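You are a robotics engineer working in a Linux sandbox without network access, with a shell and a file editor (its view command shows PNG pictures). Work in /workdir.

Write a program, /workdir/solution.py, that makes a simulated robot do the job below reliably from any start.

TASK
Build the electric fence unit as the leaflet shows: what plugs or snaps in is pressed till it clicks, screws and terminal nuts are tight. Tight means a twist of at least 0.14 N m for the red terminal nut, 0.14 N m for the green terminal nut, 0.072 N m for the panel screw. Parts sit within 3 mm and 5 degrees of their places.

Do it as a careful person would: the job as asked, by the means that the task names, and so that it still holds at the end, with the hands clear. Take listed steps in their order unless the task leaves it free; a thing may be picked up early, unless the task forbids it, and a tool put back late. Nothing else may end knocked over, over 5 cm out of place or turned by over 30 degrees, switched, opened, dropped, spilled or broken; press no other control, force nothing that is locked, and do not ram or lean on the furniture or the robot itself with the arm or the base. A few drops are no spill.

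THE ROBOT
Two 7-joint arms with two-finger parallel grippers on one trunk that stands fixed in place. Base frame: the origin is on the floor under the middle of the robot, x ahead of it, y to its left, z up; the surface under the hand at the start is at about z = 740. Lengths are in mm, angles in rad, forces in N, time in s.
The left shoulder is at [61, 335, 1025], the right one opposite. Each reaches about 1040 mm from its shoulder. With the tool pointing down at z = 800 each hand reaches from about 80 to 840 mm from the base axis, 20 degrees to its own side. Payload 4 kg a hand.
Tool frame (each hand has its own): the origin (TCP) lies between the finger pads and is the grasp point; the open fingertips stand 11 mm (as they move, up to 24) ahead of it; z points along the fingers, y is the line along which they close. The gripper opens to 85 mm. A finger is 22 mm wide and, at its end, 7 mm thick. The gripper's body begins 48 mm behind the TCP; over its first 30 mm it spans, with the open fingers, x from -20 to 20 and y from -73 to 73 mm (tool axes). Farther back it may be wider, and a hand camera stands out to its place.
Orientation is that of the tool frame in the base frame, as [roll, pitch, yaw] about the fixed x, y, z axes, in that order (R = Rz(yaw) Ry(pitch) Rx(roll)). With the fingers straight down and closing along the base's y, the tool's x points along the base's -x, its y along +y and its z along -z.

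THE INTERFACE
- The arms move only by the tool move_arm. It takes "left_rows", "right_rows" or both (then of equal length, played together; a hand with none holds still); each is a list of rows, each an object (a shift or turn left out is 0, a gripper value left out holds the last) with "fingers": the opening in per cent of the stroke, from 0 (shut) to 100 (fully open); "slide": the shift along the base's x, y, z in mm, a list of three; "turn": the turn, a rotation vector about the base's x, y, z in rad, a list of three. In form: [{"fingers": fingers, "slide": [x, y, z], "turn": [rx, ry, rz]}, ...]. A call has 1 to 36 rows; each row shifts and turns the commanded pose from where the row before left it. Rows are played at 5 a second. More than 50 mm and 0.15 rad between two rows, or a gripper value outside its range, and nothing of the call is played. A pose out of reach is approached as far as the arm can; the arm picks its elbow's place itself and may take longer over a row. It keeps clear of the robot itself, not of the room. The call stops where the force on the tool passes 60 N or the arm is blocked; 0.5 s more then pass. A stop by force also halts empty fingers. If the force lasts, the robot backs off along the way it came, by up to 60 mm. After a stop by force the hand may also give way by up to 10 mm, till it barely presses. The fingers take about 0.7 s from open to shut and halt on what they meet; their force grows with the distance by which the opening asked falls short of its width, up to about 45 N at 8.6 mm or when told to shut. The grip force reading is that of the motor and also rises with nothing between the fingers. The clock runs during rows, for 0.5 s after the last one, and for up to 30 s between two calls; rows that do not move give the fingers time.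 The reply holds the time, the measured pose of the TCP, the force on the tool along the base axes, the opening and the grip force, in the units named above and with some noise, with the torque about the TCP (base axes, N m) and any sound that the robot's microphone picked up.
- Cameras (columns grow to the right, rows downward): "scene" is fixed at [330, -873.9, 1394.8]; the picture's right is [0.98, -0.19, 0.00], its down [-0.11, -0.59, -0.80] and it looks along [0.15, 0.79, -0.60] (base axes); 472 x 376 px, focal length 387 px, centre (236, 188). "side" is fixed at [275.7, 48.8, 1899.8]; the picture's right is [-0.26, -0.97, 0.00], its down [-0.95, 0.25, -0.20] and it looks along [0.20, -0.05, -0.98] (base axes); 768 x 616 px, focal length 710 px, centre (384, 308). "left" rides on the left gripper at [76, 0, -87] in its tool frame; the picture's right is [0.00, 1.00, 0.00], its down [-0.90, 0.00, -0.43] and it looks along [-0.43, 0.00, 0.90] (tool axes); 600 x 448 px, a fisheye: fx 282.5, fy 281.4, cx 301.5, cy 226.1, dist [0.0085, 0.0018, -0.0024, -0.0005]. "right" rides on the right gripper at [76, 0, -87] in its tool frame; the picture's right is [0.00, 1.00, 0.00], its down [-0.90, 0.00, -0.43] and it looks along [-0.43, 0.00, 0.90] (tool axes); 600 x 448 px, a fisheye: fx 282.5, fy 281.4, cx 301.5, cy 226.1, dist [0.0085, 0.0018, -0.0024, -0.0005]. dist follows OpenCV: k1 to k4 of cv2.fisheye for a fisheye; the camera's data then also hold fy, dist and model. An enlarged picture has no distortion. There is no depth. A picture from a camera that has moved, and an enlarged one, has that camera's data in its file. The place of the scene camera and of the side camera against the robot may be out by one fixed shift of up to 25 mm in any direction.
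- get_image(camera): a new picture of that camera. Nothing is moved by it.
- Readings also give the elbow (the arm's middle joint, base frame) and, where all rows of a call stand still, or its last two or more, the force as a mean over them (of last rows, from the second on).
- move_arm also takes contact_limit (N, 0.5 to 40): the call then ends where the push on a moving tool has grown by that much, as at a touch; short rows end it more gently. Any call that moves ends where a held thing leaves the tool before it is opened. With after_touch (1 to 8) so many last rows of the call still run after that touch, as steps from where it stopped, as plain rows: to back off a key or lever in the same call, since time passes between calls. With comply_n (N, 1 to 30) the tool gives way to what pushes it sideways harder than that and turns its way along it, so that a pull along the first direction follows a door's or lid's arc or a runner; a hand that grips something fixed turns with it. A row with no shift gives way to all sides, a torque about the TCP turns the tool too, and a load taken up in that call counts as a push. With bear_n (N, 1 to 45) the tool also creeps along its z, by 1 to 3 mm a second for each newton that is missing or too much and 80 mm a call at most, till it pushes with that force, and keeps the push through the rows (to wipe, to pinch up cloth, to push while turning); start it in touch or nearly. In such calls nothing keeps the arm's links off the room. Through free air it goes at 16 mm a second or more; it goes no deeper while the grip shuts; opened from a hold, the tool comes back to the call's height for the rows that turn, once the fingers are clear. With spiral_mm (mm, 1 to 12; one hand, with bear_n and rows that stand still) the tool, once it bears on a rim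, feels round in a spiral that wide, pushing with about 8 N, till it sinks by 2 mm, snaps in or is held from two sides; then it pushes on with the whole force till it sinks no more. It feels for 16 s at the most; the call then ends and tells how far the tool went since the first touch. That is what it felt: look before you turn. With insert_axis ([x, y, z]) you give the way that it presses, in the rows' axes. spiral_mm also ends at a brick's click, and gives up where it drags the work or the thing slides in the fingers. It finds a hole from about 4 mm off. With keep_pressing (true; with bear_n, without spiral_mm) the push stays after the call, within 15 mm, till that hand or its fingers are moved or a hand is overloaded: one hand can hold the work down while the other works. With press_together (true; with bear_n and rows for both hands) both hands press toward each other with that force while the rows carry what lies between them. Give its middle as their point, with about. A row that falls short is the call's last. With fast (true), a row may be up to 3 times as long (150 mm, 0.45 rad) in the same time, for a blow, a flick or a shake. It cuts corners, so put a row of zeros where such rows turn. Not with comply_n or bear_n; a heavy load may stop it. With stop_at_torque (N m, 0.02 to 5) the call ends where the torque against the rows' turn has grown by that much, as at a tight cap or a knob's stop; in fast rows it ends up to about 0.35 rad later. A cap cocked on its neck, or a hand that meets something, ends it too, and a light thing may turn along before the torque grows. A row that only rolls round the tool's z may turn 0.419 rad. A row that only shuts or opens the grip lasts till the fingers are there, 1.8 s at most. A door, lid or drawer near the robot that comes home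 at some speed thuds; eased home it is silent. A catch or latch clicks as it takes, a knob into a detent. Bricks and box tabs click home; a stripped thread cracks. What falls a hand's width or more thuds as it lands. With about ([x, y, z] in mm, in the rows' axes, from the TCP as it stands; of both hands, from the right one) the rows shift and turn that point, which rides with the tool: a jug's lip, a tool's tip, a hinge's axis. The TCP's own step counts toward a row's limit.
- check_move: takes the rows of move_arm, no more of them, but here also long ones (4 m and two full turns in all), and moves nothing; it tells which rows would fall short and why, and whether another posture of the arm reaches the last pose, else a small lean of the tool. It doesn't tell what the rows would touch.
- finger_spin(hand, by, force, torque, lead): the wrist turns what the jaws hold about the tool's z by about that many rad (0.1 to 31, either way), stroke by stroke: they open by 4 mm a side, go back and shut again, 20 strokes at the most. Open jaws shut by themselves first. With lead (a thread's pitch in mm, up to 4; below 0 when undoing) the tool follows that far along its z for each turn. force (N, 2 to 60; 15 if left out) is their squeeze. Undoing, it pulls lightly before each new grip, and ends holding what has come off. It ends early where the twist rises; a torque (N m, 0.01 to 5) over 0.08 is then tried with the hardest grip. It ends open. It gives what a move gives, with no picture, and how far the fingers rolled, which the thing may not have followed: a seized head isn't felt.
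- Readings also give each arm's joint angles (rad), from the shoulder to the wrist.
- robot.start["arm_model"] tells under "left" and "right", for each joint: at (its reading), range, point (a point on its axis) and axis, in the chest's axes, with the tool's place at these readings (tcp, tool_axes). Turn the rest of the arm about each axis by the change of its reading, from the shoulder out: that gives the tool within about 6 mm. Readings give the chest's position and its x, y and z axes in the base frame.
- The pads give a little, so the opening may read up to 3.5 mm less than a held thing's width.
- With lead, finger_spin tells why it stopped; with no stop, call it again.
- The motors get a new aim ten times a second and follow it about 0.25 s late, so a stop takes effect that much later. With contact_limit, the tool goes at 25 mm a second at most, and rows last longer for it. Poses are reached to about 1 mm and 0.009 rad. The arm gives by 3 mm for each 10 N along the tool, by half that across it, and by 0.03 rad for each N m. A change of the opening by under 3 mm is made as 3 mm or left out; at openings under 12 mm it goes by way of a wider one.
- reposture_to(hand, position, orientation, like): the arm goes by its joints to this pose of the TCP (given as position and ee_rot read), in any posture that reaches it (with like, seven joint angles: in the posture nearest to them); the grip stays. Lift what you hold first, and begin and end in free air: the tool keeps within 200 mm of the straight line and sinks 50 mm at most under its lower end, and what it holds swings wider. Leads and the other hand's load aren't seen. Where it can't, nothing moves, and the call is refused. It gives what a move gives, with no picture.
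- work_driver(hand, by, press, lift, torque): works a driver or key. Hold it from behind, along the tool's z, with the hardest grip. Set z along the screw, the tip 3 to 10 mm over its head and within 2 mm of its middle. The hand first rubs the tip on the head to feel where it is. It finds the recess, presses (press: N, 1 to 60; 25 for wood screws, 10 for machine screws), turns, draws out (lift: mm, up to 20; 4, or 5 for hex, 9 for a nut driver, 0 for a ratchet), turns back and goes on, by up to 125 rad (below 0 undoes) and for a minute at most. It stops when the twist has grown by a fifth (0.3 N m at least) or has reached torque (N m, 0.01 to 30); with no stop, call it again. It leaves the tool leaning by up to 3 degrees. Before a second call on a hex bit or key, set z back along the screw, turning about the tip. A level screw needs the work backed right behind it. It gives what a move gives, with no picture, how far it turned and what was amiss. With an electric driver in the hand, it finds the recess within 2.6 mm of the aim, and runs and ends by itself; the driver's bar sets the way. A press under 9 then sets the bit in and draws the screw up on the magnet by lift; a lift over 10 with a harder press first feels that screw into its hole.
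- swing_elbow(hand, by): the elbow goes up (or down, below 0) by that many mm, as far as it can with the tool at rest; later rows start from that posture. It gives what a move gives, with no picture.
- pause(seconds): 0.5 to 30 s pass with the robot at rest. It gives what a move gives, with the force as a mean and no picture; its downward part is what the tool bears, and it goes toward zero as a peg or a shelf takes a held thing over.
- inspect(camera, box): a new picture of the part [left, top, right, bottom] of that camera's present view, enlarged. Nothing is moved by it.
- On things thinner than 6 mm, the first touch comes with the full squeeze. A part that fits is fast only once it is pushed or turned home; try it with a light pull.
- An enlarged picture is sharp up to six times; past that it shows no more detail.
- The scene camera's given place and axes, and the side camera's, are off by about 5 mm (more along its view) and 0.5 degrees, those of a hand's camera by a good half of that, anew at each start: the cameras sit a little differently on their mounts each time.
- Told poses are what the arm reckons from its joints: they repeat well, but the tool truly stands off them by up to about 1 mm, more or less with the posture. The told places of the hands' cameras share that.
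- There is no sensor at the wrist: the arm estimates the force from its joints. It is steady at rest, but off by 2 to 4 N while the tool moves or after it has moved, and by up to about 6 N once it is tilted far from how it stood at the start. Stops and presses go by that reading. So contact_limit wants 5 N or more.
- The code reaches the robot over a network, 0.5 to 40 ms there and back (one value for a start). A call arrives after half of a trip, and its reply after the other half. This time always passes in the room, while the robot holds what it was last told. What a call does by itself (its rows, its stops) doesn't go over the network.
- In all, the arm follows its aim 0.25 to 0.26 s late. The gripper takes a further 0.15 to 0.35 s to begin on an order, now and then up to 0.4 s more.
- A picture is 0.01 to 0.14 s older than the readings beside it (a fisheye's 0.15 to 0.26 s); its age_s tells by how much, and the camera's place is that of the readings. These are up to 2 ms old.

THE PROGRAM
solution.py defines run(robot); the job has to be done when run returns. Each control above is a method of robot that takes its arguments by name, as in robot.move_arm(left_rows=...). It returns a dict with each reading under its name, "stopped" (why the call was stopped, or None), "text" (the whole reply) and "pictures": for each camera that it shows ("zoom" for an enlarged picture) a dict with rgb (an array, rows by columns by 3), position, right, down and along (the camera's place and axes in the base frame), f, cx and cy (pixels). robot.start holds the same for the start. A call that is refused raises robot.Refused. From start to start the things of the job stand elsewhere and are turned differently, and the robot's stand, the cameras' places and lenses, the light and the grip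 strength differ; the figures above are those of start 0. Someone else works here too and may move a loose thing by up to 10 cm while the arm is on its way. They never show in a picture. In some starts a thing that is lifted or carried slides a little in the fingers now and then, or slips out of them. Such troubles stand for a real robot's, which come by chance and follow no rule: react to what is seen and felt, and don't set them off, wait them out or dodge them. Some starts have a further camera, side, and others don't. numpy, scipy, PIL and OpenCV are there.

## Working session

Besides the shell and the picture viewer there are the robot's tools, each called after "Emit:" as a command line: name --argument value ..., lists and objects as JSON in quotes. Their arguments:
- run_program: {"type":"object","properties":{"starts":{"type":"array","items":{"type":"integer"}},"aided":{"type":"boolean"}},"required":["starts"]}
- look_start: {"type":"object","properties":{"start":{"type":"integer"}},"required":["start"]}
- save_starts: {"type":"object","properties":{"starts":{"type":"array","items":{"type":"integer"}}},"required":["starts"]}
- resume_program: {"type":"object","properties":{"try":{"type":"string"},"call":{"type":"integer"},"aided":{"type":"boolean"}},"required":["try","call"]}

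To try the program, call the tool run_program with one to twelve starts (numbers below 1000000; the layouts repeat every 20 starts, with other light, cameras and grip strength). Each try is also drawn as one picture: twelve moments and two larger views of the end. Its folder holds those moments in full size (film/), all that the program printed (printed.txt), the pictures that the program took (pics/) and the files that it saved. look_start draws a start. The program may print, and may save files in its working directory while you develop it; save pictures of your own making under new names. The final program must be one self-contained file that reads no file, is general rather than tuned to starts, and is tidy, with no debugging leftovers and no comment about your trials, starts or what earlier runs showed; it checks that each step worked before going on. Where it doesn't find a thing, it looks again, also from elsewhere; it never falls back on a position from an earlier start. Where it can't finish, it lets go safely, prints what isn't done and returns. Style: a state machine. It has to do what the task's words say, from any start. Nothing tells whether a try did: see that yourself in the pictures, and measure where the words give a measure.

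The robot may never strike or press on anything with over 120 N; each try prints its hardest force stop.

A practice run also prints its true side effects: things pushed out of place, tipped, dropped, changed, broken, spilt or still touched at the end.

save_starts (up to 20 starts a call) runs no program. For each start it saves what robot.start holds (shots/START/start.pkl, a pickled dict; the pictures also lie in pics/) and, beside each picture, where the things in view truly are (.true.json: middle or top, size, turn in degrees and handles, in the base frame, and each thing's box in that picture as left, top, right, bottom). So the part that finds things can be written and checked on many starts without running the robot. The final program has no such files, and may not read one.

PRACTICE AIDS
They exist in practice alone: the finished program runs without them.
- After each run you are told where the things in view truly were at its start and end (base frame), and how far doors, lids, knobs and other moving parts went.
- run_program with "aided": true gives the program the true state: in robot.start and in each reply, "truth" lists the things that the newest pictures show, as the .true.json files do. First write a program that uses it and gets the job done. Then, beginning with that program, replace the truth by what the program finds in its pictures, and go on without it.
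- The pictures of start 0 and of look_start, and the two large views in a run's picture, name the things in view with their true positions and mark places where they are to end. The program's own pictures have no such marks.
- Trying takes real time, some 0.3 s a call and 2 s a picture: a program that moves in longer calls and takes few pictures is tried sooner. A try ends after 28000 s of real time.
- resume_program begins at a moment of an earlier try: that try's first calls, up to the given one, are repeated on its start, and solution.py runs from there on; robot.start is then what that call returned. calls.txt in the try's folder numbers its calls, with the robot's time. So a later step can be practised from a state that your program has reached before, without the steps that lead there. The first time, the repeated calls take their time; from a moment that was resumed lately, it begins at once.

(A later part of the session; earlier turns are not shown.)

```bash
cd /workdir; cat src/s70_plan.py
```

```text
# ----------------------------------------------------------------------------
# Choosing a hand and a grasp
# ----------------------------------------------------------------------------

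TOP_PITCHES = (0, 6, -6, 12, -12, 20, -20, 30, -30, 40, -40)
SIDE_PITCHES = (180, *(sign * pitch for pitch in (35, 45, 55, 70, 90, 125, 135, 145) for sign in (1, -1)))
OPEN_TO_TAKE = 8.0
OPEN_TO_LEAVE = 5.0
STOPOVER_COST = 15.0
# Room beside the hand, room under it, and what it costs to have no more than that.
MARGINS = ((6, 3.0, 0.0), (3, 2.0, 1.5), (1, 1.0, 5.0))


def clearance_cost(relief, T, opening):
    """The cost of how near the hand, at pose T, comes to the things beside it; None where it hits them."""
    points, behind = gripper_points(opening)
    points = carry(T, points)
    for beside, under, cost in MARGINS:
        if relief.over(points - np.where(behind, under, 0.4)[:, None] * UP, beside) <= 0:
            return cost
    return None


def opening_for(tool, width, more):
    """How far to open round a part; the further, the more the closing line slopes, as the hand comes straight down."""
    return min(width + more + 2 * round(15 * abs(tool[2, 1])), STROKE)


class Grasp:
    """The tool's pose in a part's frame, and the width between the pads. In a `rough` grasp the part
    may turn or slip between them."""

    def __init__(self, tool, width, cost, rough):
        self.tool, self.width, self.cost, self.rough = tool, width, cost, rough

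    def fits(self, opening):
        return 2 < opening < self.width + 4 if self.rough else max(self.width - 4, 0.75 * self.width) < opening < self.width + 2.5

    def encloses(self, relief, T):
        """Whether something else stands between the fingertips when they hold the part at T."""
        tips = [(x, y, tip_length(self.width)) for x in (-11, 0, 11) for y in np.linspace(-self.width / 2, self.width / 2, 9)]
        return relief.over(carry(T @ self.tool, tips), 1) > 0

    def is_like(self, other):
        return np.allclose(self.tool[:3, :3], other.tool[:3, :3], atol=0.12) and np.allclose(self.tool[:3, 3], other.tool[:3, 3], atol=2.5)


def vary_grip(kind, grip, pitches, offsets, cost, lying=None):
    """The grasps that a grip allows at which nothing but the pads touches the part. The grip is in the part's frame;
    or it is a rough one, in the frame in which the part has the pose `lying`."""
    rough = lying is not None
    frame = (inverse(lying) if rough else np.eye(4)) @ pose(grip.point)
    flips = (0, math.pi) if kind.symmetry == 1 or rough else (0,)
    for (rank, depth), pitch, offset, flip in itertools.product(enumerate(grip.depths), pitches, offsets, flips):
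        tool = (frame @ flat_pose(0, 0, 0, grip.heading - math.pi / 2 + flip) @ pose(turn=(0, pitch * DEG, 0))
                @ POINTING_DOWN @ pose((offset, 0, depth - tip_length(grip.width))))
        gaps = [kind.model.gap(carry(tool, gripper_points(grip.width + more)[0])).min() for more in (3, OPEN_TO_TAKE)]
        if gaps[0] > 0.8 and gaps[1] > 1.5:
            yield Grasp(tool, grip.width, cost + 0.8 * rank + (offset / 5.5) ** 2, rough)


@functools.lru_cache(None)
def top_grasps(kind, thorough=False):
    """The usual grasps from above; or many more, for a part that stands in a tight place."""
    pitches, offsets = (range(-54, 55, 3), (0, 5, -5, 9, -9)) if thorough else (TOP_PITCHES, (0, 6, -6))
    return [grasp for choice, grip in enumerate(kind.grips) for grasp in vary_grip(kind, grip, pitches, offsets, 0.5 * choice + thorough)]


def rough_grasps(kind, T):
    """Grasps from above, at any heading, for a part that lies anyhow at T: good enough to lift it out. The best
    ones close on it where it is narrow, and reach down to where it no longer widens."""
    points, middle, grasps = carry(T, kind.model.edge_points(2.0)), carry(T, kind.model.middle)[:2], []
    headings = np.arange(12) * math.pi / 12
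    ways = np.stack([np.cos(headings), np.sin(headings)], 1)
    places = (points[:, :2] - middle) @ ways.T
    spans = np.ptp(places, axis=0)
    for rank, depth in enumerate(np.minimum(np.ptp(points[:, 2]) * np.array([0.8, 0.6, 0.4, 0.25]), (20, 14, 9, 6))):
        tips = points[:, 2].max() - depth
        for heading, way, span, upper in zip(headings, ways, spans, places[points[:, 2] > tips - 0.5].T):
            grip = Grip(heading, round(np.ptp(upper)), tips + 3, (3,), middle + way * (upper.min() + upper.max()) / 2)
            cost = 0.8 * rank + 10 * (1 - grip.width / span) + 8 * math.log(span / spans.min())
            if 3 < grip.width < STROKE - OPEN_TO_TAKE:
                grasps += vary_grip(kind, grip, range(-48, 49, 4), (0, 7, -7), cost, T)
    return grasps


@functools.lru_cache(None)
def side_grasps(kind):
    """Grasps at the waist, across the way in which the part has fallen, by which it can be tipped up again.
    A thin part lies so low that slanting fingers reach it only with their corners."""
    depths, offsets, pitches = (7, 4, 2), (0, 4, -4, 7, -7), SIDE_PITCHES
    if kind.size.min() < 8:
        depths, offsets, pitches = (4, 1.4), (0, 9.6, -9.6), (*SIDE_PITCHES, 25, -25)
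    grips = [Grip(heading + math.pi / 2, round(kind.size[int(heading == X)], 1), kind.waist, depths) for heading in kind.headings]
    return [grasp for grip in grips for grasp in vary_grip(kind, grip, pitches, offsets, 1)]


class Plan:
    """Which hand takes a part by which grasp, from which pose of it to which, for which step."""

    def __init__(self, hand, grasp, start, goal, step, cost):
        self.hand, self.grasp, self.start, self.goal, self.step, self.cost = hand, grasp, start, goal, step, cost

    def route(self):
        """The tool's way, roughly, from where it is now."""
        hand, poses = self.hand, []
        last, yaw = hand.pose, hand.yaw
        for T in (self.start @ self.grasp.tool, self.goal @ self.grasp.tool):
            above = hand.within_reach(shifted(T, 100 * UP))
            poses += hand.path(last, above, yaw, hand.winding(above))[::-1][::4][::-1] + [T, above]
            last, yaw = above, hand.winding(above)
        return poses


def plans_between(starts, goals, step=None):
    """The plans that join two sets of holds, the best first."""
    plans = [Plan(*key, start, goals[key][1], step, key[1].cost + cost + goals[key][0])
             for key, (cost, start) in starts.items() if key in goals]
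    return sorted(plans, key=lambda plan: plan.cost)


def cost_between(starts, goals):
    return min((key[1].cost + cost + goals[key][0] for key, (cost, _) in starts.items() if key in goals), default=math.inf)


class Planner:
    """Finds the ways to bring a loose part to its seat. `dislike` gives an added cost for a hand and a grasp."""

    def __init__(self, hands, bench, part, caution, dislike):
        self.hands, self.bench, self.part, self.kind, self.dislike = hands, bench, part, part.kind, dislike
        self.relief = bench.relief(part, caution)

    def holds(self, T, grasps, more=OPEN_TO_TAKE, lift=20.0, steepest=66.0, roll=0.1, turns=None):
        """The ways to hold the part at pose T and to raise it straight by `lift`: for each (hand, grasp)
        the cost and the pose, of those that are the same for this part, to take it by."""
        found = {}
        for grasp, turn in itertools.product(grasps, turns or self.kind.turns):
            tool = T @ turn @ grasp.tool
            lean = math.acos(min(max(-tool[2, 2], -1), 1)) / DEG
            if abs(tool[2, 1]) > roll or lean > steepest:
                continue
            hands = [hand for hand in self.hands if hand.can_take(tool) and hand.can_take(shifted(tool, lift * UP))]
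            cost = clearance_cost(self.relief, tool, opening_for(tool, grasp.width, more)) if hands else None
            for hand in hands if cost is not None else ():
                strain = (cost + lean / 14 * (1 + (lean / 50) ** 2) + 12 * abs(tool[2, 1])
                          + 0.08 * hand.twist(tool) ** 2 + (hand.stretch(tool) / REACH[1]) ** 8)
                if strain < found.get((hand, grasp), (math.inf,))[0]:
                    found[hand, grasp] = (strain, T @ turn)
        return found

    def takes(self, grasps, turns=None):
        """The ways to take the part from where it lies."""
        holds = self.holds(self.part.pose, grasps, roll=0.45 if self.part.askew else 0.1, turns=turns)
        return {key: (cost + self.dislike(*key), T) for key, (cost, T) in holds.items()
                if not (self.part.askew and key[1].encloses(self.relief, T))}

    def seat_holds(self, step, grasps):
        """The ways to hold the part where it is let go over its seat."""
        found = {}
        for rank, height in enumerate(step.let_go):
            T = shifted(self.bench.pose_of(step.parent) @ step.seat, height * UP)
            holds = self.holds(T, grasps, 0 if step.narrow else OPEN_TO_LEAVE, step.hover - height + 5, step.steepest)
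            for key, (cost, goal) in holds.items():
                if cost + 2.5 * rank < found.get(key, (math.inf,))[0]:
                    found[key] = (cost + 2.5 * rank, goal)
        return found

    def table_steps(self, holds, rests, most):
        """For some free places of the table that a hand of each set of holds reaches well, the best first:
        steps that set the part down there, resting and turned in various ways."""
        def awkwardness(spot, room):
            T = tool_pose((*spot, TABLE + 40))
            return (max(min(abs(hand.stretch(T) - 480) for hand in crew) for crew in crews)
                    + 0.2 * np.linalg.norm(spot - self.bench.housing[:2, 3]) - 3 * self.part.fallen * min(room, 90))

        model, crews, tried = self.kind.model, [{hand for hand, _ in ways} for ways in holds], []
        poses = [flat_pose(0, 0, 0, yaw) @ rest for rest in rests for yaw in self.kind.yaws(rest, math.pi / 4)]
        poses = [shifted(T, carry(T, model.middle) * (-1, -1, 0)) for T in poses]
        outline = model.edge_points(6.0)
        spots = self.bench.free_spots(self.relief, self.kind.size[:2].min() / 2 + 25)
        for spot, _ in sorted(spots, key=lambda spot: awkwardness(*spot)):
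            if len(tried) < most and all(np.linalg.norm(spot - other) > 60 for other in tried):
                seats = [shifted(T, (*spot, 0)) for T in poses]
                steps = [Step(self.kind, None, seat, 0, 25) for seat in seats if self.relief.over(carry(seat, outline), 12) <= 1]
                if steps:
                    tried.append(spot)
                    yield steps

    def stopovers(self, takes, seats, grasps):
        """Plans to free places of the table from which the part can go on to its seat, if need be by being
        tipped further up there. A part that has fallen may be laid on its side, too; a fuse stands only in its slot."""
        rests = [] if self.kind.stand else [flat_pose(0, 0, TABLE)]
        rests += [rest for rest in self.kind.rests if self.part.fallen and abs(lean_of(rest) - math.pi / 2) < 0.3]
        slots = [Step(kind, None, T, 7, 25) for kind, T in self.bench.slots.items() if kind is self.kind and self.part.fallen]
        for steps in self.table_steps([takes, seats], rests, 6):
            steps += slots
            there = {step: self.holds(step.seat, grasps) for step in steps}
            to_go = {step: cost_between(there[step], seats) for step in steps}
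            for _ in range(2):
                to_go = {step: min(to_go[step], *(STOPOVER_COST + cost_between(there[step], there[other]) + to_go[other] for other in steps))
                         for step in steps}
            plans = [plan for step in steps if to_go[step] < math.inf for plan in plans_between(takes, there[step], step)[:2]]
            yield from sorted(plans, key=lambda plan: plan.cost + to_go[plan.step])[:4]

    def to_seat(self, step, thorough):
        """The plans for a step, the best first: to the seat at one go, then by way of a stopover."""
        usual = top_grasps(self.kind) + (side_grasps(self.kind) if self.part.fallen else [])
        takes = self.takes(top_grasps(self.kind, True) if thorough else usual)
        grasps = list(dict.fromkeys([*usual, *(grasp for _, grasp in takes)]))
        seats = self.seat_holds(step, grasps)
        #D note('  holds', len(takes), len(seats), len(plans_between(takes, seats, step)))
        yield from plans_between(takes, seats, step)[:8]
        if takes and seats:
            yield from self.stopovers(takes, seats, grasps)

    def aside(self, grasps, tumble):
        """Plans that take the part by a rough grasp to a free place, and set it down there as it lies; or tipped, to tumble."""
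        takes = self.takes(grasps, self.kind.turns[:1])
        takes = {key: takes[key] for key in sorted(takes, key=lambda key: key[1].cost + takes[key][0])[:60]}
        #D note('  rough', len(grasps), len(takes))
        tips = [(k * math.pi / 4, 0.9) for k in range(8)] if tumble else [(0, 0)]
        rests = [shifted(tipped(self.kind.model, *tip, self.part.pose), (2 + 6 * tumble) * UP) for tip in tips]
        for steps in self.table_steps([takes], rests, 3) if takes else ():
            there = {step: self.holds(step.seat, {grasp for _, grasp in takes}, roll=0.3) for step in steps}
            plans = [plan for step in steps for plan in plans_between(takes, there[step], step)[:2]]
            yield from sorted(plans, key=lambda plan: plan.cost)[:6]


def plans_for(hands, bench, part, step, dislike, bold, tumble):
    """All the plans for a step, in the order in which to try them. In a tight place they take less caution towards
    the things that cannot be made out, and none if `bold`. A part that has no way to its seat is first set aside."""
    planners = [Planner(hands, bench, part, caution, dislike) for caution in (1, 0.6, 0)[:2 + bold]]
    if not (part.askew and part.kind.headings):
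        for planner in planners:
            yield from planner.to_seat(step, False)
            if planner is not planners[0] and not part.fallen:
                yield from planner.to_seat(step, True)
    grasps = rough_grasps(part.kind, part.pose)
    for tip, planner in itertools.product((True, False) if tumble else (False,), planners):
        yield from planner.aside(grasps, tip)


def slant_viewpoints(hands, relief, target, slant):
    """(hand, pose) pairs, the best first, from which a camera has a clear view of a point at about this slant."""
    found = []
    for distance, hand, twist in itertools.product((220, 280, 340), hands, np.arange(-7, 8) * 0.37):
        azimuth = hand.bearing(target) + twist
        T = hand.viewpoint(target, distance, twist, (1.12 - slant) * np.array([-math.sin(azimuth), math.cos(azimuth), 0]), 0.42)
        way = unit(carry(T, hand.mount[:3, 3]) - target)
        if abs(math.asin(way[2]) - slant) < 0.36 * slant and hand.can_take(T):
            sight = target + way * np.arange(15, distance, 3)[:, None]
            if relief.over(sight, 6) < 0 and relief.over(carry(T, gripper_points(STROKE)[0]), 12) < -10:
                found.append((distance / 100 + abs(abs(twist) - 1.7) + hands.index(hand) * 3, hand, T))
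    return [(hand, T) for _, hand, T in sorted(found, key=lambda option: option[0])]


def pushing_poses(hands, relief, point):
    """(hand, pose) pairs, the best first, at which the shut fingertips lie on a point and are clear of all else."""
    found = []
    for hand, twist in itertools.product(hands, np.arange(-10, 11) * 0.26):
        T = tool_pose(point + tip_length(0) * UP, hand.bearing(point) + math.pi + twist)
        T = hand.within_reach(T, point, (REACH[0], REACH[1] - 15))
        cost = clearance_cost(relief, shifted(T, 2 * UP), 0)
        if cost is not None and hand.can_take(T):
            found.append((cost + 20 * np.linalg.norm(yaw_and_lean(T)[1]) + 0.1 * twist ** 2 + hands.index(hand), hand, T))
    return [(hand, T) for _, hand, T in sorted(found, key=lambda option: option[0])]
```

```bash
cd /workdir; sed -n 1,330p src/s80_job.py
```

```text
# ----------------------------------------------------------------------------
# The job: a state machine. Each state is a method that returns the next one.
# ----------------------------------------------------------------------------

LOOKOUTS = ((600, 0), (600, 170), (600, -170), (480, 80), (720, 80))
CALIBRATION_VIEWS = ((290, 0.0, 0.0), (290, 1.3, 0.0), (270, -1.3, -0.1), (250, -2.7, -0.3))
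SURVEY_GRID = ((-140, 60), (30, 60), (190, 60), (190, 240), (30, 240), (-140, 240), (-140, 430), (30, 430), (190, 430))
SURVEY_SHIFTS = ((0, 0), (-50, 80), (20, -50), (-90, 20))
SEARCH_GRID = ((-55, -55), (55, -55), (55, 55), (-55, 55))
MOST_SETBACKS = 12
MOST_TAKES = 12
MOST_ALIGNMENTS = 4
SNAP_FORCE = 28


class Progress:
    """How the present step has gone so far."""

    def __init__(self):
        self.setbacks = self.surveys = self.takes = self.asides = self.alignments = self.spins = 0
        self.misses = []        # where the part has been missed since it was last seen
        self.failed_grasps = []
        self.in_seat = self.fast = self.stalled = False
        self.turned = 0.0


class Job:
    def __init__(self, robot):
        self.robot = robot
        self.right, self.left = self.hands = Hand(robot, "right"), Hand(robot, "left")
        self.hand = self.left
        self.bench = Bench()
        self.relief = self.bench.relief()
        self.todo = list(STEPS)
        self.progress = Progress()
        self.part = self.plan = None
        self.held = None        # the part's pose in the tool's frame
        self.offset = None      # the pose in which it is to be let go, in its seat's frame
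        self.home = None        # the tool's pose that brings it there
        self.state = self.locate

    def run(self):
        while self.state is not None:
            try:
                #D note('==', self.state.__name__, self.todo[0].kind.name if self.todo else '', job=self)
                self.state = self.state()
            except (Setback, self.robot.Refused) as setback:
                print(f"{self.state.__name__}: {setback}")
                #D note('SETBACK', setback)
                self.progress.setbacks += 1
                self.state = self.recover if self.progress.setbacks < MOST_SETBACKS else self.stop

    # What the states share

    def park(self):
        place = (330, 600 * self.hand.side, TABLE + 300)
        self.hand.fly(tool_pose(place, self.hand.bearing(place) + math.pi), self.relief, STROKE)

    def use(self, hand):
        """Makes this the working hand, with the other one out of its way."""
        if hand is not self.hand:
            self.park()
            self.hand = hand
        return hand

    def hands_in_turn(self):
        return sorted(self.hands, key=lambda hand: hand is not self.hand)

    def use_nearest(self, point):
        """Uses the hand that has a point better within its reach; the working one where they are about equal."""
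        return self.use(min(self.hands, key=lambda hand: np.linalg.norm(point - hand.shoulder) - 60 * (hand is self.hand)))

    def view_housing(self, distance, twist=0.0, lean=0.0):
        hand, housing = self.hand, self.bench.housing
        hand.fly(hand.viewpoint(carry(housing, RIM * UP), distance, twist, (0, lean, 0)), self.relief, STROKE)
        return hand.look(carry(housing, rectangle(200, 270, RIM)))

    def slant_views(self, target, slants, border):
        """Pictures of the part from one side after another, at the first of these slants at which a point on it shows."""
        part, relief, taken = self.part, self.bench.relief(self.part), []
        for hand, T in (option for slant in slants for option in slant_viewpoints(self.hands_in_turn(), relief, target, slant)):
            if all(np.linalg.norm(turn_between(T, other)) > 0.9 for other in taken):
                if self.use(hand).can_follow(hand.path(hand.pose, T, hand.yaw, hand.winding(T))):
                    hand.fly(T, self.relief, STROKE)
                    taken.append(T)
                    yield hand.look_at(part.kind.model, part.pose, border, self.bench.around(part))

    def make_out(self, view):
        """Finds how the part lies, from a view from above and two from the sides. Gives its pose and a score."""
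        part, kind = self.part, self.part.kind
        part.askew = kind is PANEL or self.bench.is_over_unit(part.middle)
        if not part.askew:
            part.pose = max([(0.3, kind, part.pose), *sightings([view], [kind], True)], key=lambda one: one[0])[2]
        views = [view, *itertools.islice(self.slant_views(part.middle, (0.75, 1.05, 1.3), 15 + 10 * part.askew), 2)]
        T, score = (part.pose, 0.0) if part.askew else settle(views, kind, part.pose)
        if part.askew or (score < 0.45 and not self.progress.asides):
            found, share = disentangle(views, kind, part.pose)
            if part.askew or share > 0.5:
                T, score, part.askew = found, share + 0.1, True
        #D note('  made out', 'askew' if part.askew else '', round(score, 2)); keep(self, 'slant', views, [(kind.model, T)])
        return T, score

    def find_parent(self, step, at):
        """Measures anew where a step's parent is, as the unit has some play in its fixture. The step's part is
        in the way `at` a pose. Gives the parent's pose, and a close view of the seat."""
        bench, parent = self.bench, step.parent
        T = bench.pose_of(parent)
        blockers = [(model, place) for model, place in bench.unit() if model is not parent.model]
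        views = [self.hand.look(None, blockers), self.hand.look_at(step.kind.model, T @ step.seat, 25, blockers)]
        useful, model = (views[:1], EMPTY_HOUSING) if parent is HOUSING else (views, parent.model)
        useful = [view.behind([(step.kind.model, at)]) for view in useful]
        near, far = (fit_pose(useful, model, start, (2, 2, 0.5, 0.002, 0.002, 0.01))
                     for start in (T, search_pose(useful, model, T, (4, 4, 0, 0.02))))
        T, share = near if near[1] > far[1] + 0.05 else far
        #D note('  parent', (T - bench.pose_of(parent))[:3, 3], round(yaw_of(T) / DEG, 2), round(share, 2)); keep(self, 'parent', [v.behind([(step.kind.model, at)]) for v in views], [(parent.model, T)])
        if share < 0.25:
            raise Setback(f"the {parent.name} is not seen where it should be")
        bench.housing = flat_pose(*(T @ inverse(bench.seat_of(parent)))[:2, 3], TABLE, yaw_of(T))
        return T, views[1].behind([(parent.model, T)])

    def seat_pose(self, step, parent=None):
        if step.parent is None:
            return step.seat
        return (self.bench.pose_of(step.parent) if parent is None else parent) @ step.seat

    def lies_in_seat(self):
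        """Whether a part that has slipped from the fingers has gone straight into its seat."""
        step = self.todo[0]
        off, symmetry = inverse(self.seat_pose(step)) @ self.part.pose, step.kind.symmetry
        return (np.linalg.norm(off[:2, 3]) < 2.5 and -3 < off[2, 3] < step.entry - 2 and lean_of(off) < 5 * DEG
                and abs(wrap(symmetry * yaw_of(off))) <= symmetry * 4 * DEG)

    def load(self):
        """Points of the held part, in the tool's frame."""
        return carry(self.held, self.part.kind.model.edge_points(6.0))

    def proud(self):
        """How far the tool still is over where it is to end."""
        return self.hand.position[2] - self.home[2, 3]

    def see_held(self, blockers=()):
        """Measures how the part sits in the fingers. Gives its pose, and the share of its edges that shows there."""
        hand, kind = self.hand, self.part.kind
        hand.go([], rest=1)
        view = hand.look() if kind is PANEL else hand.look_at(kind.model, hand.pose @ self.held, 10, blockers)
        T, share = fit_in_hand(view, kind, view.tool @ self.held)
        #D keep(self, 'held', [view], [(kind.model, T)])
        if share >= 0.3 and not self.plan.grasp.rough:
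            self.held = inverse(view.tool) @ T
        return T, share

    def beside_seat(self):
        """Whether the held part is seen to have gone down beside its seat. A plug that binds may drag its seat along a little."""
        step = self.plan.step
        seat, middle, slack = self.seat_pose(step), step.kind.model.middle, 8 if step.snaps else 3
        T, share = self.see_held(self.bench.unit())
        #D note('  beside', carry(T, middle) - carry(seat, middle), round(lean_of(T) / DEG, 1), round(share, 2))
        return share > 0.45 and (np.linalg.norm((carry(T, middle) - carry(seat, middle))[:2]) > slack or lean_of(T) > 8 * DEG)

    def let_go(self, T):
        """Opens the fingers, and notes the part as lying at T."""
        self.hand.grip(max(self.hand.opening, self.plan.grasp.width) + OPEN_TO_LEAVE)
        self.held = None
        self.part.pose, self.part.sure, self.part.askew = T, False, False
        self.bench.loose.append(self.part)
        self.relief = self.bench.relief()

    def touch_top(self):
        """Lowers the shut fingertips onto the part in its seat."""
        step = self.todo[0]
        top = carry(self.seat_pose(step), step.kind.model.high[2] * UP)
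        options = pushing_poses(self.hands_in_turn(), self.bench.relief(self.part), top)
        if not options:
            raise Setback(f"there is no room for the fingertips on the {step.kind.name}")
        hand, self.home = options[0]
        self.use(hand).fly(shifted(self.home, 25 * UP), self.relief, 0)
        hand.trim(self.home)
        hand.descend(shifted(self.home, -3 * UP), 20, 7)
        #D note('  top felt', round(self.proud(), 1))

    # Getting to know the table

    def locate(self):
        """Finds the housing."""
        hand, views = self.use(self.right), []
        for place in LOOKOUTS:
            hand.fly(hand.viewpoint(np.array([*place, TABLE]), 450, 0, (0, -0.2, 0)), self.relief, STROKE)
            views.append(hand.look())
            if len(views) > 1:
                T, share = find_white_box(views, EMPTY_HOUSING, (170, 240), RIM)
                #D note('housing', None if T is None else (T[:3, 3], yaw_of(T) / DEG), share); keep(self, 'locate', views, [] if T is None else [(EMPTY_HOUSING, T)])
                if share > (0.4 if place == LOOKOUTS[-1] else 0.6):
                    self.bench.housing = flat_pose(*T[:2, 3], TABLE, yaw_of(T))
                    self.relief = self.bench.relief()
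                    return self.calibrate
        print("The housing is not to be seen.")
        return self.stop

    def calibrate(self):
        """Measures, on the housing, how each camera sits on its hand."""
        change = self.progress.setbacks % 4
        for hand in self.hands:
            self.use(hand)
            views = [self.view_housing(distance + 8 * change, (twist + 0.2 * change) * hand.side, lean)
                     for distance, twist, lean in CALIBRATION_VIEWS]
            housing, mount, error = calibrate(views, self.bench.housing)
            #D note('calibrated', housing[:3, 3], yaw_of(housing) / DEG, mount[:3, 3], round(error, 2)); keep(self, 'calib', views, [(HOUSING.model, housing)])
            if error > 2:
                raise Setback(f"the {hand.name} camera's views of the housing differ by {error:.1f} mm")
            self.bench.housing, hand.mount = housing, mount
        return self.survey

    def survey(self):
        """Looks over the table on both sides of the housing, and notes all that stands there."""
        shift = SURVEY_SHIFTS[self.progress.surveys % len(SURVEY_SHIFTS)]
        self.progress.surveys += 1
        views, wide_views = [], []
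        for hand in self.hands_in_turn():
            self.use(hand)
            for x, y in np.add(SURVEY_GRID, shift):
                target = self.bench.housing[:3, 3] + (x, y * hand.side, 0)
                hand.fly(hand.viewpoint(target, 370), self.relief, STROKE)
                views.append(hand.look(box=CLEAR_VIEW))
                wide_views.append(hand.look())
        #D keep(self, 'survey', views + wide_views, None)
        self.bench.take_stock(views, wide_views, [step.kind for step in self.todo])
        self.relief = self.bench.relief()
        return self.choose

    def search(self):
        """Looks for a lost part round the place where it was last seen. One that was lost over its seat may lie in it."""
        kind, place = self.part.kind, np.array([*self.progress.misses[0][:2], TABLE])
        seat = shifted(self.seat_pose(self.todo[0]), 3 * UP)
        middle = carry(seat, kind.model.middle)
        hunches = [(0.4, kind, seat)] if np.linalg.norm((middle - place)[:2]) < 40 and not self.bench.in_vain(kind, middle) else []
        hand, views, count = self.use_nearest(place), [], len(self.bench.loose)
        for x, y in SEARCH_GRID:
            hand.fly(hand.viewpoint(place + (x, y, 0), 320), self.relief, STROKE)
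            views.append(hand.look(box=CLEAR_VIEW))
        #D keep(self, 'search', views, None)
        self.bench.find_parts(views, [step.kind for step in self.todo if step.kind is kind], True, place, hunches)
        self.relief = self.bench.relief()
        return self.choose if len(self.bench.loose) > count else self.survey

    # Taking a part

    def choose(self):
        """Picks the part for the next step."""
        if not self.todo:
            return self.stop
        step = self.todo[0]
        parts = [part for part in self.bench.loose if part.kind is step.kind]
        if parts:
            self.part = min(parts, key=lambda part: np.linalg.norm(part.middle - self.seat_pose(step)[:3, 3]))
            return self.sight
        if self.progress.surveys < len(SURVEY_SHIFTS):
            return self.survey
        print(f"No {step.kind.name} is to be seen.")
        return self.stop

    def sight(self):
        """Looks at the part from above, to be sure of its place; and from the sides, where it may have fallen over."""
        part, kind, place = self.part, self.part.kind, self.part.middle
        hand = self.use_nearest(place)
        hand.fly(hand.viewpoint(place, 200 + 0.7 * kind.size.max()), self.relief, STROKE)
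        view = hand.look_at(kind.model, part.pose, 20 if part.sure else 30, self.bench.around(part))
        T, score = examine([view], kind, part.pose)
        if not part.sure or (kind.headings and 0.2 < score < 0.55):
            T, score = self.make_out(view)
        #D note('  sight', (T - part.pose)[:3, 3], round(wrap(yaw_of(T) - yaw_of(part.pose)) / DEG, 1), 'lean', round(lean_of(T) / DEG), round(score, 2)); keep(self, 'sight', [view], [(kind.model, T)])
        if score < max(0.42 - 0.03 * self.progress.surveys, 0.33) + self.bench.doubt(carry(T, kind.model.middle)):
            raise Setback(f"the {kind.name} is not where it was thought to be")
        part.pose, part.sure, self.progress.misses = T, True, []
        self.bench.note_slots()
        self.relief = self.bench.relief()
        self.progress.in_seat = part.askew and self.lies_in_seat()
        if self.progress.in_seat:
            return self.secure
        return self.orient if kind is RELAY and not (part.fallen or part.askew) else self.prepare

    def orient(self):
        """Looks under the relay from the side. From above it is the same at each quarter turn, but its blade is not."""
        part, evidence = self.part, 0.0
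        for view in itertools.islice(self.slant_views(carry(part.pose, 4.4 * UP), (0.38,), 8), 3):
            found, _ = fit_pose([view], RELAY.model, part.pose, (1, 1, 1, 0, 0, 0.02), 2.0)
            evidence += blade_evidence(view, found)
            #D note('  blade', round(evidence, 1)); keep(self, 'blade', [view], [(RELAY.model, found)])
            if abs(evidence) > 6:
                break
        if evidence < 0 or evidence == 0 and self.progress.takes % 2:
            part.pose = part.pose @ flat_pose(0, 0, 0, math.pi / 2)
        return self.prepare

    def prepare(self):
        """Chooses the hand and the grasp."""
        part, progress = self.part, self.progress
        if progress.takes >= MOST_TAKES:
            print(f"The {part.kind.name} does not go to its seat.")
            return self.stop

        def dislike(hand, grasp):
            return 0.5 * (hand is not self.hand) + 2 * sum(grasp.is_like(other) for other in progress.failed_grasps)

        tumble = part.fallen and not part.askew and progress.asides > 0
        for plan in plans_for(self.hands, self.bench, part, self.todo[0], dislike, progress.setbacks > 1, tumble):
            if self.use(plan.hand).can_follow(plan.route()):
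                self.plan, self.offset = plan, inverse(self.seat_pose(plan.step)) @ plan.goal
                #D note('  plan', plan.hand.name, 'direct' if plan.step.parent else f'via {plan.goal[:2, 3]} tilt {lean_of(plan.goal) / DEG:.0f}', 'rough' * plan.grasp.rough, 'cost', round(plan.cost, 1), 'grasp', round(plan.grasp.cost, 1), plan.grasp.width, 'lean', yaw_and_lean(plan.start @ plan.grasp.tool)[1] / DEG, yaw_and_lean(plan.goal @ plan.grasp.tool)[1] / DEG)
                return self.approach
            #D note('  cannot follow', plan.hand.name, round(plan.cost, 1))
        raise Setback(f"no hand can take the {part.kind.name} to its seat")

    def approach(self):
        """Brings the open fingers over the part, looks once more, and lowers them round it."""
        hand, part, plan, kind = self.hand, self.part, self.plan, self.part.kind
        if kind is PANEL:
            view = self.view_housing(290, hand.twist(plan.goal @ plan.grasp.tool))
            T, share = fit_pose([view.behind([(PANEL.model, part.pose)])], HOUSING.model, self.bench.housing, (2, 2, 0.5, 0.002, 0.002, 0.01), 2.0)
            self.bench.housing = T if share > 0.4 else self.bench.housing
        tool = plan.start @ plan.grasp.tool
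        top = carry(part.pose, kind.model.corners)[:, 2].max()
        hover = shifted(tool, (top + 30 + tip_length(plan.grasp.width) - tool[2, 3]) * UP)
        hand.fly(hover, self.relief, opening_for(tool, plan.grasp.width, OPEN_TO_TAKE))
        view = hand.look_at(kind.model, part.pose, 15, self.bench.around(part))
        shown = view.open_to(carry(part.pose, kind.model.corners)).mean()
        if shown > 0.5 and not (part.askew or self.bench.is_over_unit(part.middle)):
            T, score = examine([view], kind, plan.start, 3.0)
            #D note('  hover', (T - plan.start)[:3, 3], round(wrap(yaw_of(T) - yaw_of(plan.start)) / DEG, 1), round(score, 2)); keep(self, 'hover', [view], [(kind.model, T)])
            if score < 0.28:
                raise Setback(f"the {kind.name} is no longer where it was")
```

```bash
cd /workdir; sed -n 330,630p src/s80_job.py
```

```text
                raise Setback(f"the {kind.name} is no longer where it was")
            plan.start = slid_to(plan.start, T, kind.model.middle)
            tool = plan.start @ plan.grasp.tool
        #D else: note('  hidden', round(shown, 2)); keep(self, 'hidden', [view], [(kind.model, plan.start)])
        hand.trim(tool)
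        if not hand.descend(tool, 6) and hand.position[2] > tool[2, 3] + 2:
            self.progress.failed_grasps.append(plan.grasp)
            raise Setback(f"the fingers met something beside the {kind.name}")
        return self.take

    def take(self):
        """Shuts the fingers on the part and lifts it."""
        hand, plan, progress = self.hand, self.plan, self.progress
        if not plan.grasp.fits(hand.grip(0)):
            progress.failed_grasps.append(plan.grasp)
            raise Setback(f"the fingers shut to {hand.opening:.1f} mm on the {self.part.kind.name}")
        self.held = inverse(hand.pose) @ plan.start
        if self.part.askew and not hand.play(hand.column(hand.pose, hand.position[2], hand.position[2] + 12, 3), contact_limit=20):
            progress.failed_grasps.append(plan.grasp)
            self.held = None
            raise Setback(f"the {self.part.kind.name} has not come up with the fingers")
        self.bench.loose.remove(self.part)
        self.relief = self.bench.relief()
        progress.takes += 1
        progress.asides += plan.grasp.rough
        progress.alignments = 0
        hand.rise(20, 8)
        return self.carry

    # Fitting it

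    def carry(self):
        """Brings the part over its seat."""
        hand, step = self.hand, self.plan.step
        hover = shifted(self.seat_pose(step) @ self.offset @ inverse(self.held), (step.hover - self.offset[2, 3]) * UP)
        hand.fly(hover, self.relief, load=self.load())
        if not hand.descend(hover):
            raise Setback(f"the hand was stopped over the {step.kind.name}'s seat: {hand.reply['stopped']}")
        return self.align

    def align(self):
        """Measures how the part sits in the fingers and where its seat is, and lines the two up."""
        hand, step, kind = self.hand, self.plan.step, self.part.kind
        self.progress.alignments += 1
        T, share = self.see_held()
        if not self.plan.grasp.fits(hand.opening) or (share < 0.3 and step.entry):
            raise Setback(f"the {kind.name} is not seen in the fingers")
        parent = None if step.parent is None or kind is PANEL else self.find_parent(step, T)[0]
        self.home = self.seat_pose(step, parent) @ self.offset @ inverse(self.held)
        hand.trim(self.home)
        return self.insert

    def insert(self):
        """Lowers the part till it touches, and presses it home. Where that has failed before, it feels for the seat."""
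        hand, step, progress = self.hand, self.plan.step, self.progress
        early = self.offset[2, 3]
        drops_in, brink = early > step.let_go[0] + 1, step.entry - early
        hand.latched = False
        untouched = hand.descend(shifted(self.home, (0 if drops_in else -3) * UP), brink + 7, 7)
        #D note('  touch', round(self.proud(), 1), untouched)
        if not self.plan.grasp.fits(hand.opening):
            raise Setback(f"the {step.kind.name} has left the fingers")
        if not step.entry or (drops_in and untouched):
            return self.release
        if self.proud() > brink + 3:
            return self.withdraw

        def on_brink():
            return not hand.latched and self.proud() > max(brink - 3, 3)

        force = 18 if step.snaps else 6 if step.thread else 12
        hand.press(force)
        #D note('  pressed', 0, round(self.proud(), 1), hand.latched, hand.position - self.home[:3, 3])
        for spiral in (2.5, 5.0)[:progress.alignments - 1]:
            if on_brink():
                hand.press(max(force, 10), spiral_mm=spiral)
                hand.press(force)
                #D note('  pressed', spiral, round(self.proud(), 1), hand.latched, hand.position - self.home[:3, 3])
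        for force in (SNAP_FORCE, SNAP_FORCE + 8) if step.snaps else ():
            if not hand.latched and not on_brink():
                hand.press(force)
                #D note('  pressed', force, round(self.proud(), 1), hand.latched, hand.position - self.home[:3, 3])
        strained = step.snaps or progress.alignments > 1
        if strained:
            hand.ease()
            #D note('  eased', round(self.proud(), 1), hand.latched, hand.position - self.home[:3, 3])
        if not (step.snaps and hand.latched) and (self.proud() > 3 or strained and self.beside_seat()):
            return self.withdraw
        if drops_in and self.proud() < -1:
            hand.rise(-self.proud())
        return self.release

    def withdraw(self):
        """Lifts a part that has not gone in, to line it up anew."""
        step, progress = self.plan.step, self.progress
        self.hand.rise(max(step.hover - self.offset[2, 3] - self.proud(), 5), 8)
        if progress.alignments < MOST_ALIGNMENTS:
            return self.align
        progress.failed_grasps.append(self.plan.grasp)
        raise Setback(f"the {step.kind.name} does not go into its seat")

    def release(self):
        """Lets go and draws the fingers straight up."""
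        step = self.plan.step
        self.let_go(self.seat_pose(step))
        self.progress.in_seat = step.parent is not None
        self.hand.rise(step.hover + 5, 12)
        self.progress.fast = step.snaps and self.hand.latched
        return self.secure if self.progress.in_seat else self.sight

    def secure(self):
        """Chooses what the part in its seat still needs."""
        step = self.todo[0]
        if self.progress.fast or not (step.snaps or step.thread):
            return self.verify
        return self.push if step.snaps else self.tighten

    def push(self):
        """Presses a part that has not clicked with the shut fingertips; takes it anew if it does not go home."""
        self.touch_top()
        hand, progress = self.hand, self.progress
        hand.latched = False
        for force in (SNAP_FORCE + 4, SNAP_FORCE + 14):
            if not hand.latched and self.proud() < self.todo[0].entry + 2:
                hand.press(force)
        proud = self.proud()
        hand.ease()
        hand.rise(30, 10)
        #D note('  pushed', round(proud, 1), hand.latched)
        progress.fast = progress.in_seat = hand.latched or abs(proud) < 1.5
        if progress.fast:
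            return self.verify
        self.part.pose = shifted(self.part.pose, proud * UP)
        return self.prepare

    def tighten(self):
        """Brings the hand that can stand straightest over a screw or a nut there."""
        step = self.todo[0]
        grip = step.kind.grips[0]

        def tool_over(hand, parent=None):
            point = carry(self.seat_pose(step, parent), grip.point)
            T = tool_pose(point + (tip_length(grip.width) - grip.depths[0]) * UP, hand.bearing(point) + math.pi)
            return hand.within_reach(T, point, (REACH[0], REACH[1] - 3))

        hand = self.use(min(self.hands_in_turn(), key=lambda hand: round(np.linalg.norm(yaw_and_lean(tool_over(hand))[1]) / 0.02)))
        hand.fly(shifted(tool_over(hand), 45 * UP), self.relief, grip.width + OPEN_TO_TAKE)
        self.home = tool_over(hand, self.find_parent(step, self.part.pose)[0])
        return self.straddle

    def straddle(self):
        """Shuts the fingers on the screw or the nut. A screw's head is so low that they must all but touch the panel."""
        hand, step, progress = self.hand, self.todo[0], self.progress
        hand.trim(self.home)
        if step.kind is SCREW:
            if hand.descend(shifted(self.home, -6 * UP), 13, 6) or self.proud() > 4.5:
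                raise Setback("the fingers do not reach the panel beside the screw")
            #D note('  panel felt', round(self.proud(), 1))
            hand.rise(1 if progress.turned else 4)
        elif not hand.descend(shifted(self.home, step.thread.left_after(progress.turned) * UP), 6):
            raise Setback(f"the fingers met something beside the {step.kind.name}")
        if not -3.5 < hand.grip(0) - step.kind.grips[0].width < 2.5:
            progress.in_seat = hand.opening > 2
            raise Setback(f"the fingers shut to {hand.opening:.1f} mm on the {step.kind.name}")
        if not progress.turned:
            hand.press(6)
        return self.turn

    def turn(self):
        """Runs it down its thread for a while. It is tight once it holds the twist without turning on. Where the
        fingers slip on it short of the full twist, a smaller margin over the twist required will do."""
        hand, step, progress = self.hand, self.todo[0], self.progress
        thread = step.thread
        torque = thread.torque * np.interp(progress.turned / thread.angle, (1.1, 1.2, 1.9, 2.0), (1, 0.82, 0.82, 0.75))
        lead = 0.05 if step.kind is SCREW and progress.turned else np.clip(thread.left_after(progress.turned) / 3, 0.05, thread.pitch)
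        reply = hand.spin(by=19, force=20 if torque > 0.08 else 50, torque=float(torque), lead=float(lead))
        stalled, rolled = "twist" in str(reply["stopped"]), reply["fingers rolled"]
        tight = stalled and rolled < (1.0 if progress.stalled else 0.15)
        progress.turned += max(rolled, 0.01)
        progress.stalled = stalled
        progress.spins += 1
        #D note('  spin', round(torque, 3), reply['fingers rolled'], round(progress.turned, 1), 'over home', round(self.proud(), 1), reply['stopped'])
        above = shifted(self.home, 18 * UP)
        hand.grip(step.kind.grips[0].width + OPEN_TO_TAKE)
        hand.go(hand.path(hand.pose, above, hand.yaw, hand.winding(above)))
        hand.raise_elbow()
        if tight:
            return self.gauge
        if progress.spins % 9:
            return self.straddle
        progress.turned *= stalled
        raise Setback(f"the {step.kind.name} is not yet tight")

    def gauge(self):
        """Feels whether a screw or a nut that has come tight early is all the way down."""
        step = self.todo[0]
        if self.progress.turned < 0.7 * step.thread.angle:
            self.touch_top()
            if self.proud() > 2:
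                raise Setback(f"the {step.kind.name} is stuck short of its seat")
        self.hand.rise(25)
        self.progress.fast = True
        return self.verify

    def verify(self):
        """Looks whether the part sits in its seat; from other sides too, where that is not plain."""
        hand, step, part, progress = self.hand, self.todo[0], self.part, self.progress
        model, spin = part.kind.model, 0.05 if part.kind.symmetry else 0
        for twist in (np.clip(hand.twist(hand.pose), -2.6, 2.6), 0.7, -0.7):
            if part.kind is PANEL:
                parent, view = None, self.view_housing(300, twist)
            else:
                hand.fly(hand.viewpoint(part.middle, 170 + part.kind.size.max(), twist, aside=0.42), self.relief, STROKE)
                parent, view = self.find_parent(step, part.pose)
            seat = self.seat_pose(step, parent)
            T = search_pose([view], model, seat, (5, 5, 0, spin))
            T, share = fit_pose([view], model, T, (2, 2, 3 if part.kind.size.max() > 40 else 0.01, 0.01, 0.01, spin))
            #D note('  verify', part.kind.name, (T - seat)[:3, 3], turn_between(seat, T) / DEG, round(share, 2)); keep(self, 'verify', [view], [(model, T)])
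            if share > 0.35 if progress.fast else share > 0.55 and np.linalg.norm((T - seat)[:3, 3]) < 3.2:
                self.bench.note_fitted(part, step)
                self.todo.pop(0)
                self.progress = Progress()
                return self.recheck if step.parent is BOARD and parent[2, 3] > self.bench.pose_of(BOARD)[2, 3] + 1.5 else self.choose
        progress.in_seat = progress.fast = False
        if share < 0.45:
            raise Setback(f"the {part.kind.name} is not seen in its seat")
        part.pose = T
        return self.prepare

    # When things go wrong

    def recheck(self):
        """Takes up the board's step again, as the work on its sockets seems to have lifted it off its posts."""
        self.part = Part(BOARD, self.bench.pose_of(BOARD), True)
        self.bench.note_unseated(self.part)
        self.todo.insert(0, next(step for step in STEPS if step.kind is BOARD))
        return self.verify

    def recover(self):
        """Gets the hand free and clear, and goes back to what is known."""
        hand, part, carried = self.hand, self.part, self.held is not None
        if any(hand.mount is NOMINAL_MOUNT for hand in self.hands):
            return self.locate
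        hand.play([], rest=4)
        if carried and hand.opening > 2:
            return self.put_back
        if carried:
            self.let_go(hand.pose @ self.held)
        elif self.plan is not None and hand.opening < self.plan.grasp.width + 3:
            hand.grip(self.plan.grasp.width + OPEN_TO_LEAVE)
        if hand.position[2] < TABLE + 200:
            hand.back_off(50)
        if self.progress.in_seat:
            return self.secure
        if part not in self.bench.loose:
            return self.survey
        self.progress.misses.append(part.middle)
        if part.kind is PANEL and not part.sure and len(self.progress.misses) == 1:
            part.pose = shifted(part.pose, (TABLE + 40 - part.pose[2, 3]) * UP)
            return self.sight
        self.bench.loose.remove(part)
        if not carried:
            self.bench.false_leads.append((part.kind, part.middle))
        return self.search if len(self.progress.misses) % 4 else self.survey

    def put_back(self):
        """Sets the held part down where it came from."""
        hand, plan = self.hand, self.plan
        goal = plan.start @ plan.grasp.tool
        hand.fly(shifted(goal, 25 * UP), self.relief, load=self.load())
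        hand.trim(goal)
        hand.descend(shifted(goal, -2 * UP), 15, 7)
        self.let_go(plan.start)
        hand.rise(30, 12)
        return self.sight

    def stop(self):
        """Sets down what is still held, takes the hands clear, and says what is not done."""
        hand = self.hand
        try:
            if self.held is not None:
                hand.descend(shifted(hand.pose, (TABLE + 15 - hand.position[2]) * UP))
                self.let_go(hand.pose @ self.held)
            self.park()
        except (Setback, self.robot.Refused) as setback:
            print(f"stop: {setback}")
        if self.todo:
            print("Not fitted: " + ", ".join(step.kind.name for step in self.todo) + ".")
        else:
            print("The fence unit is built.")


def run(robot):
    Job(robot).run()
```

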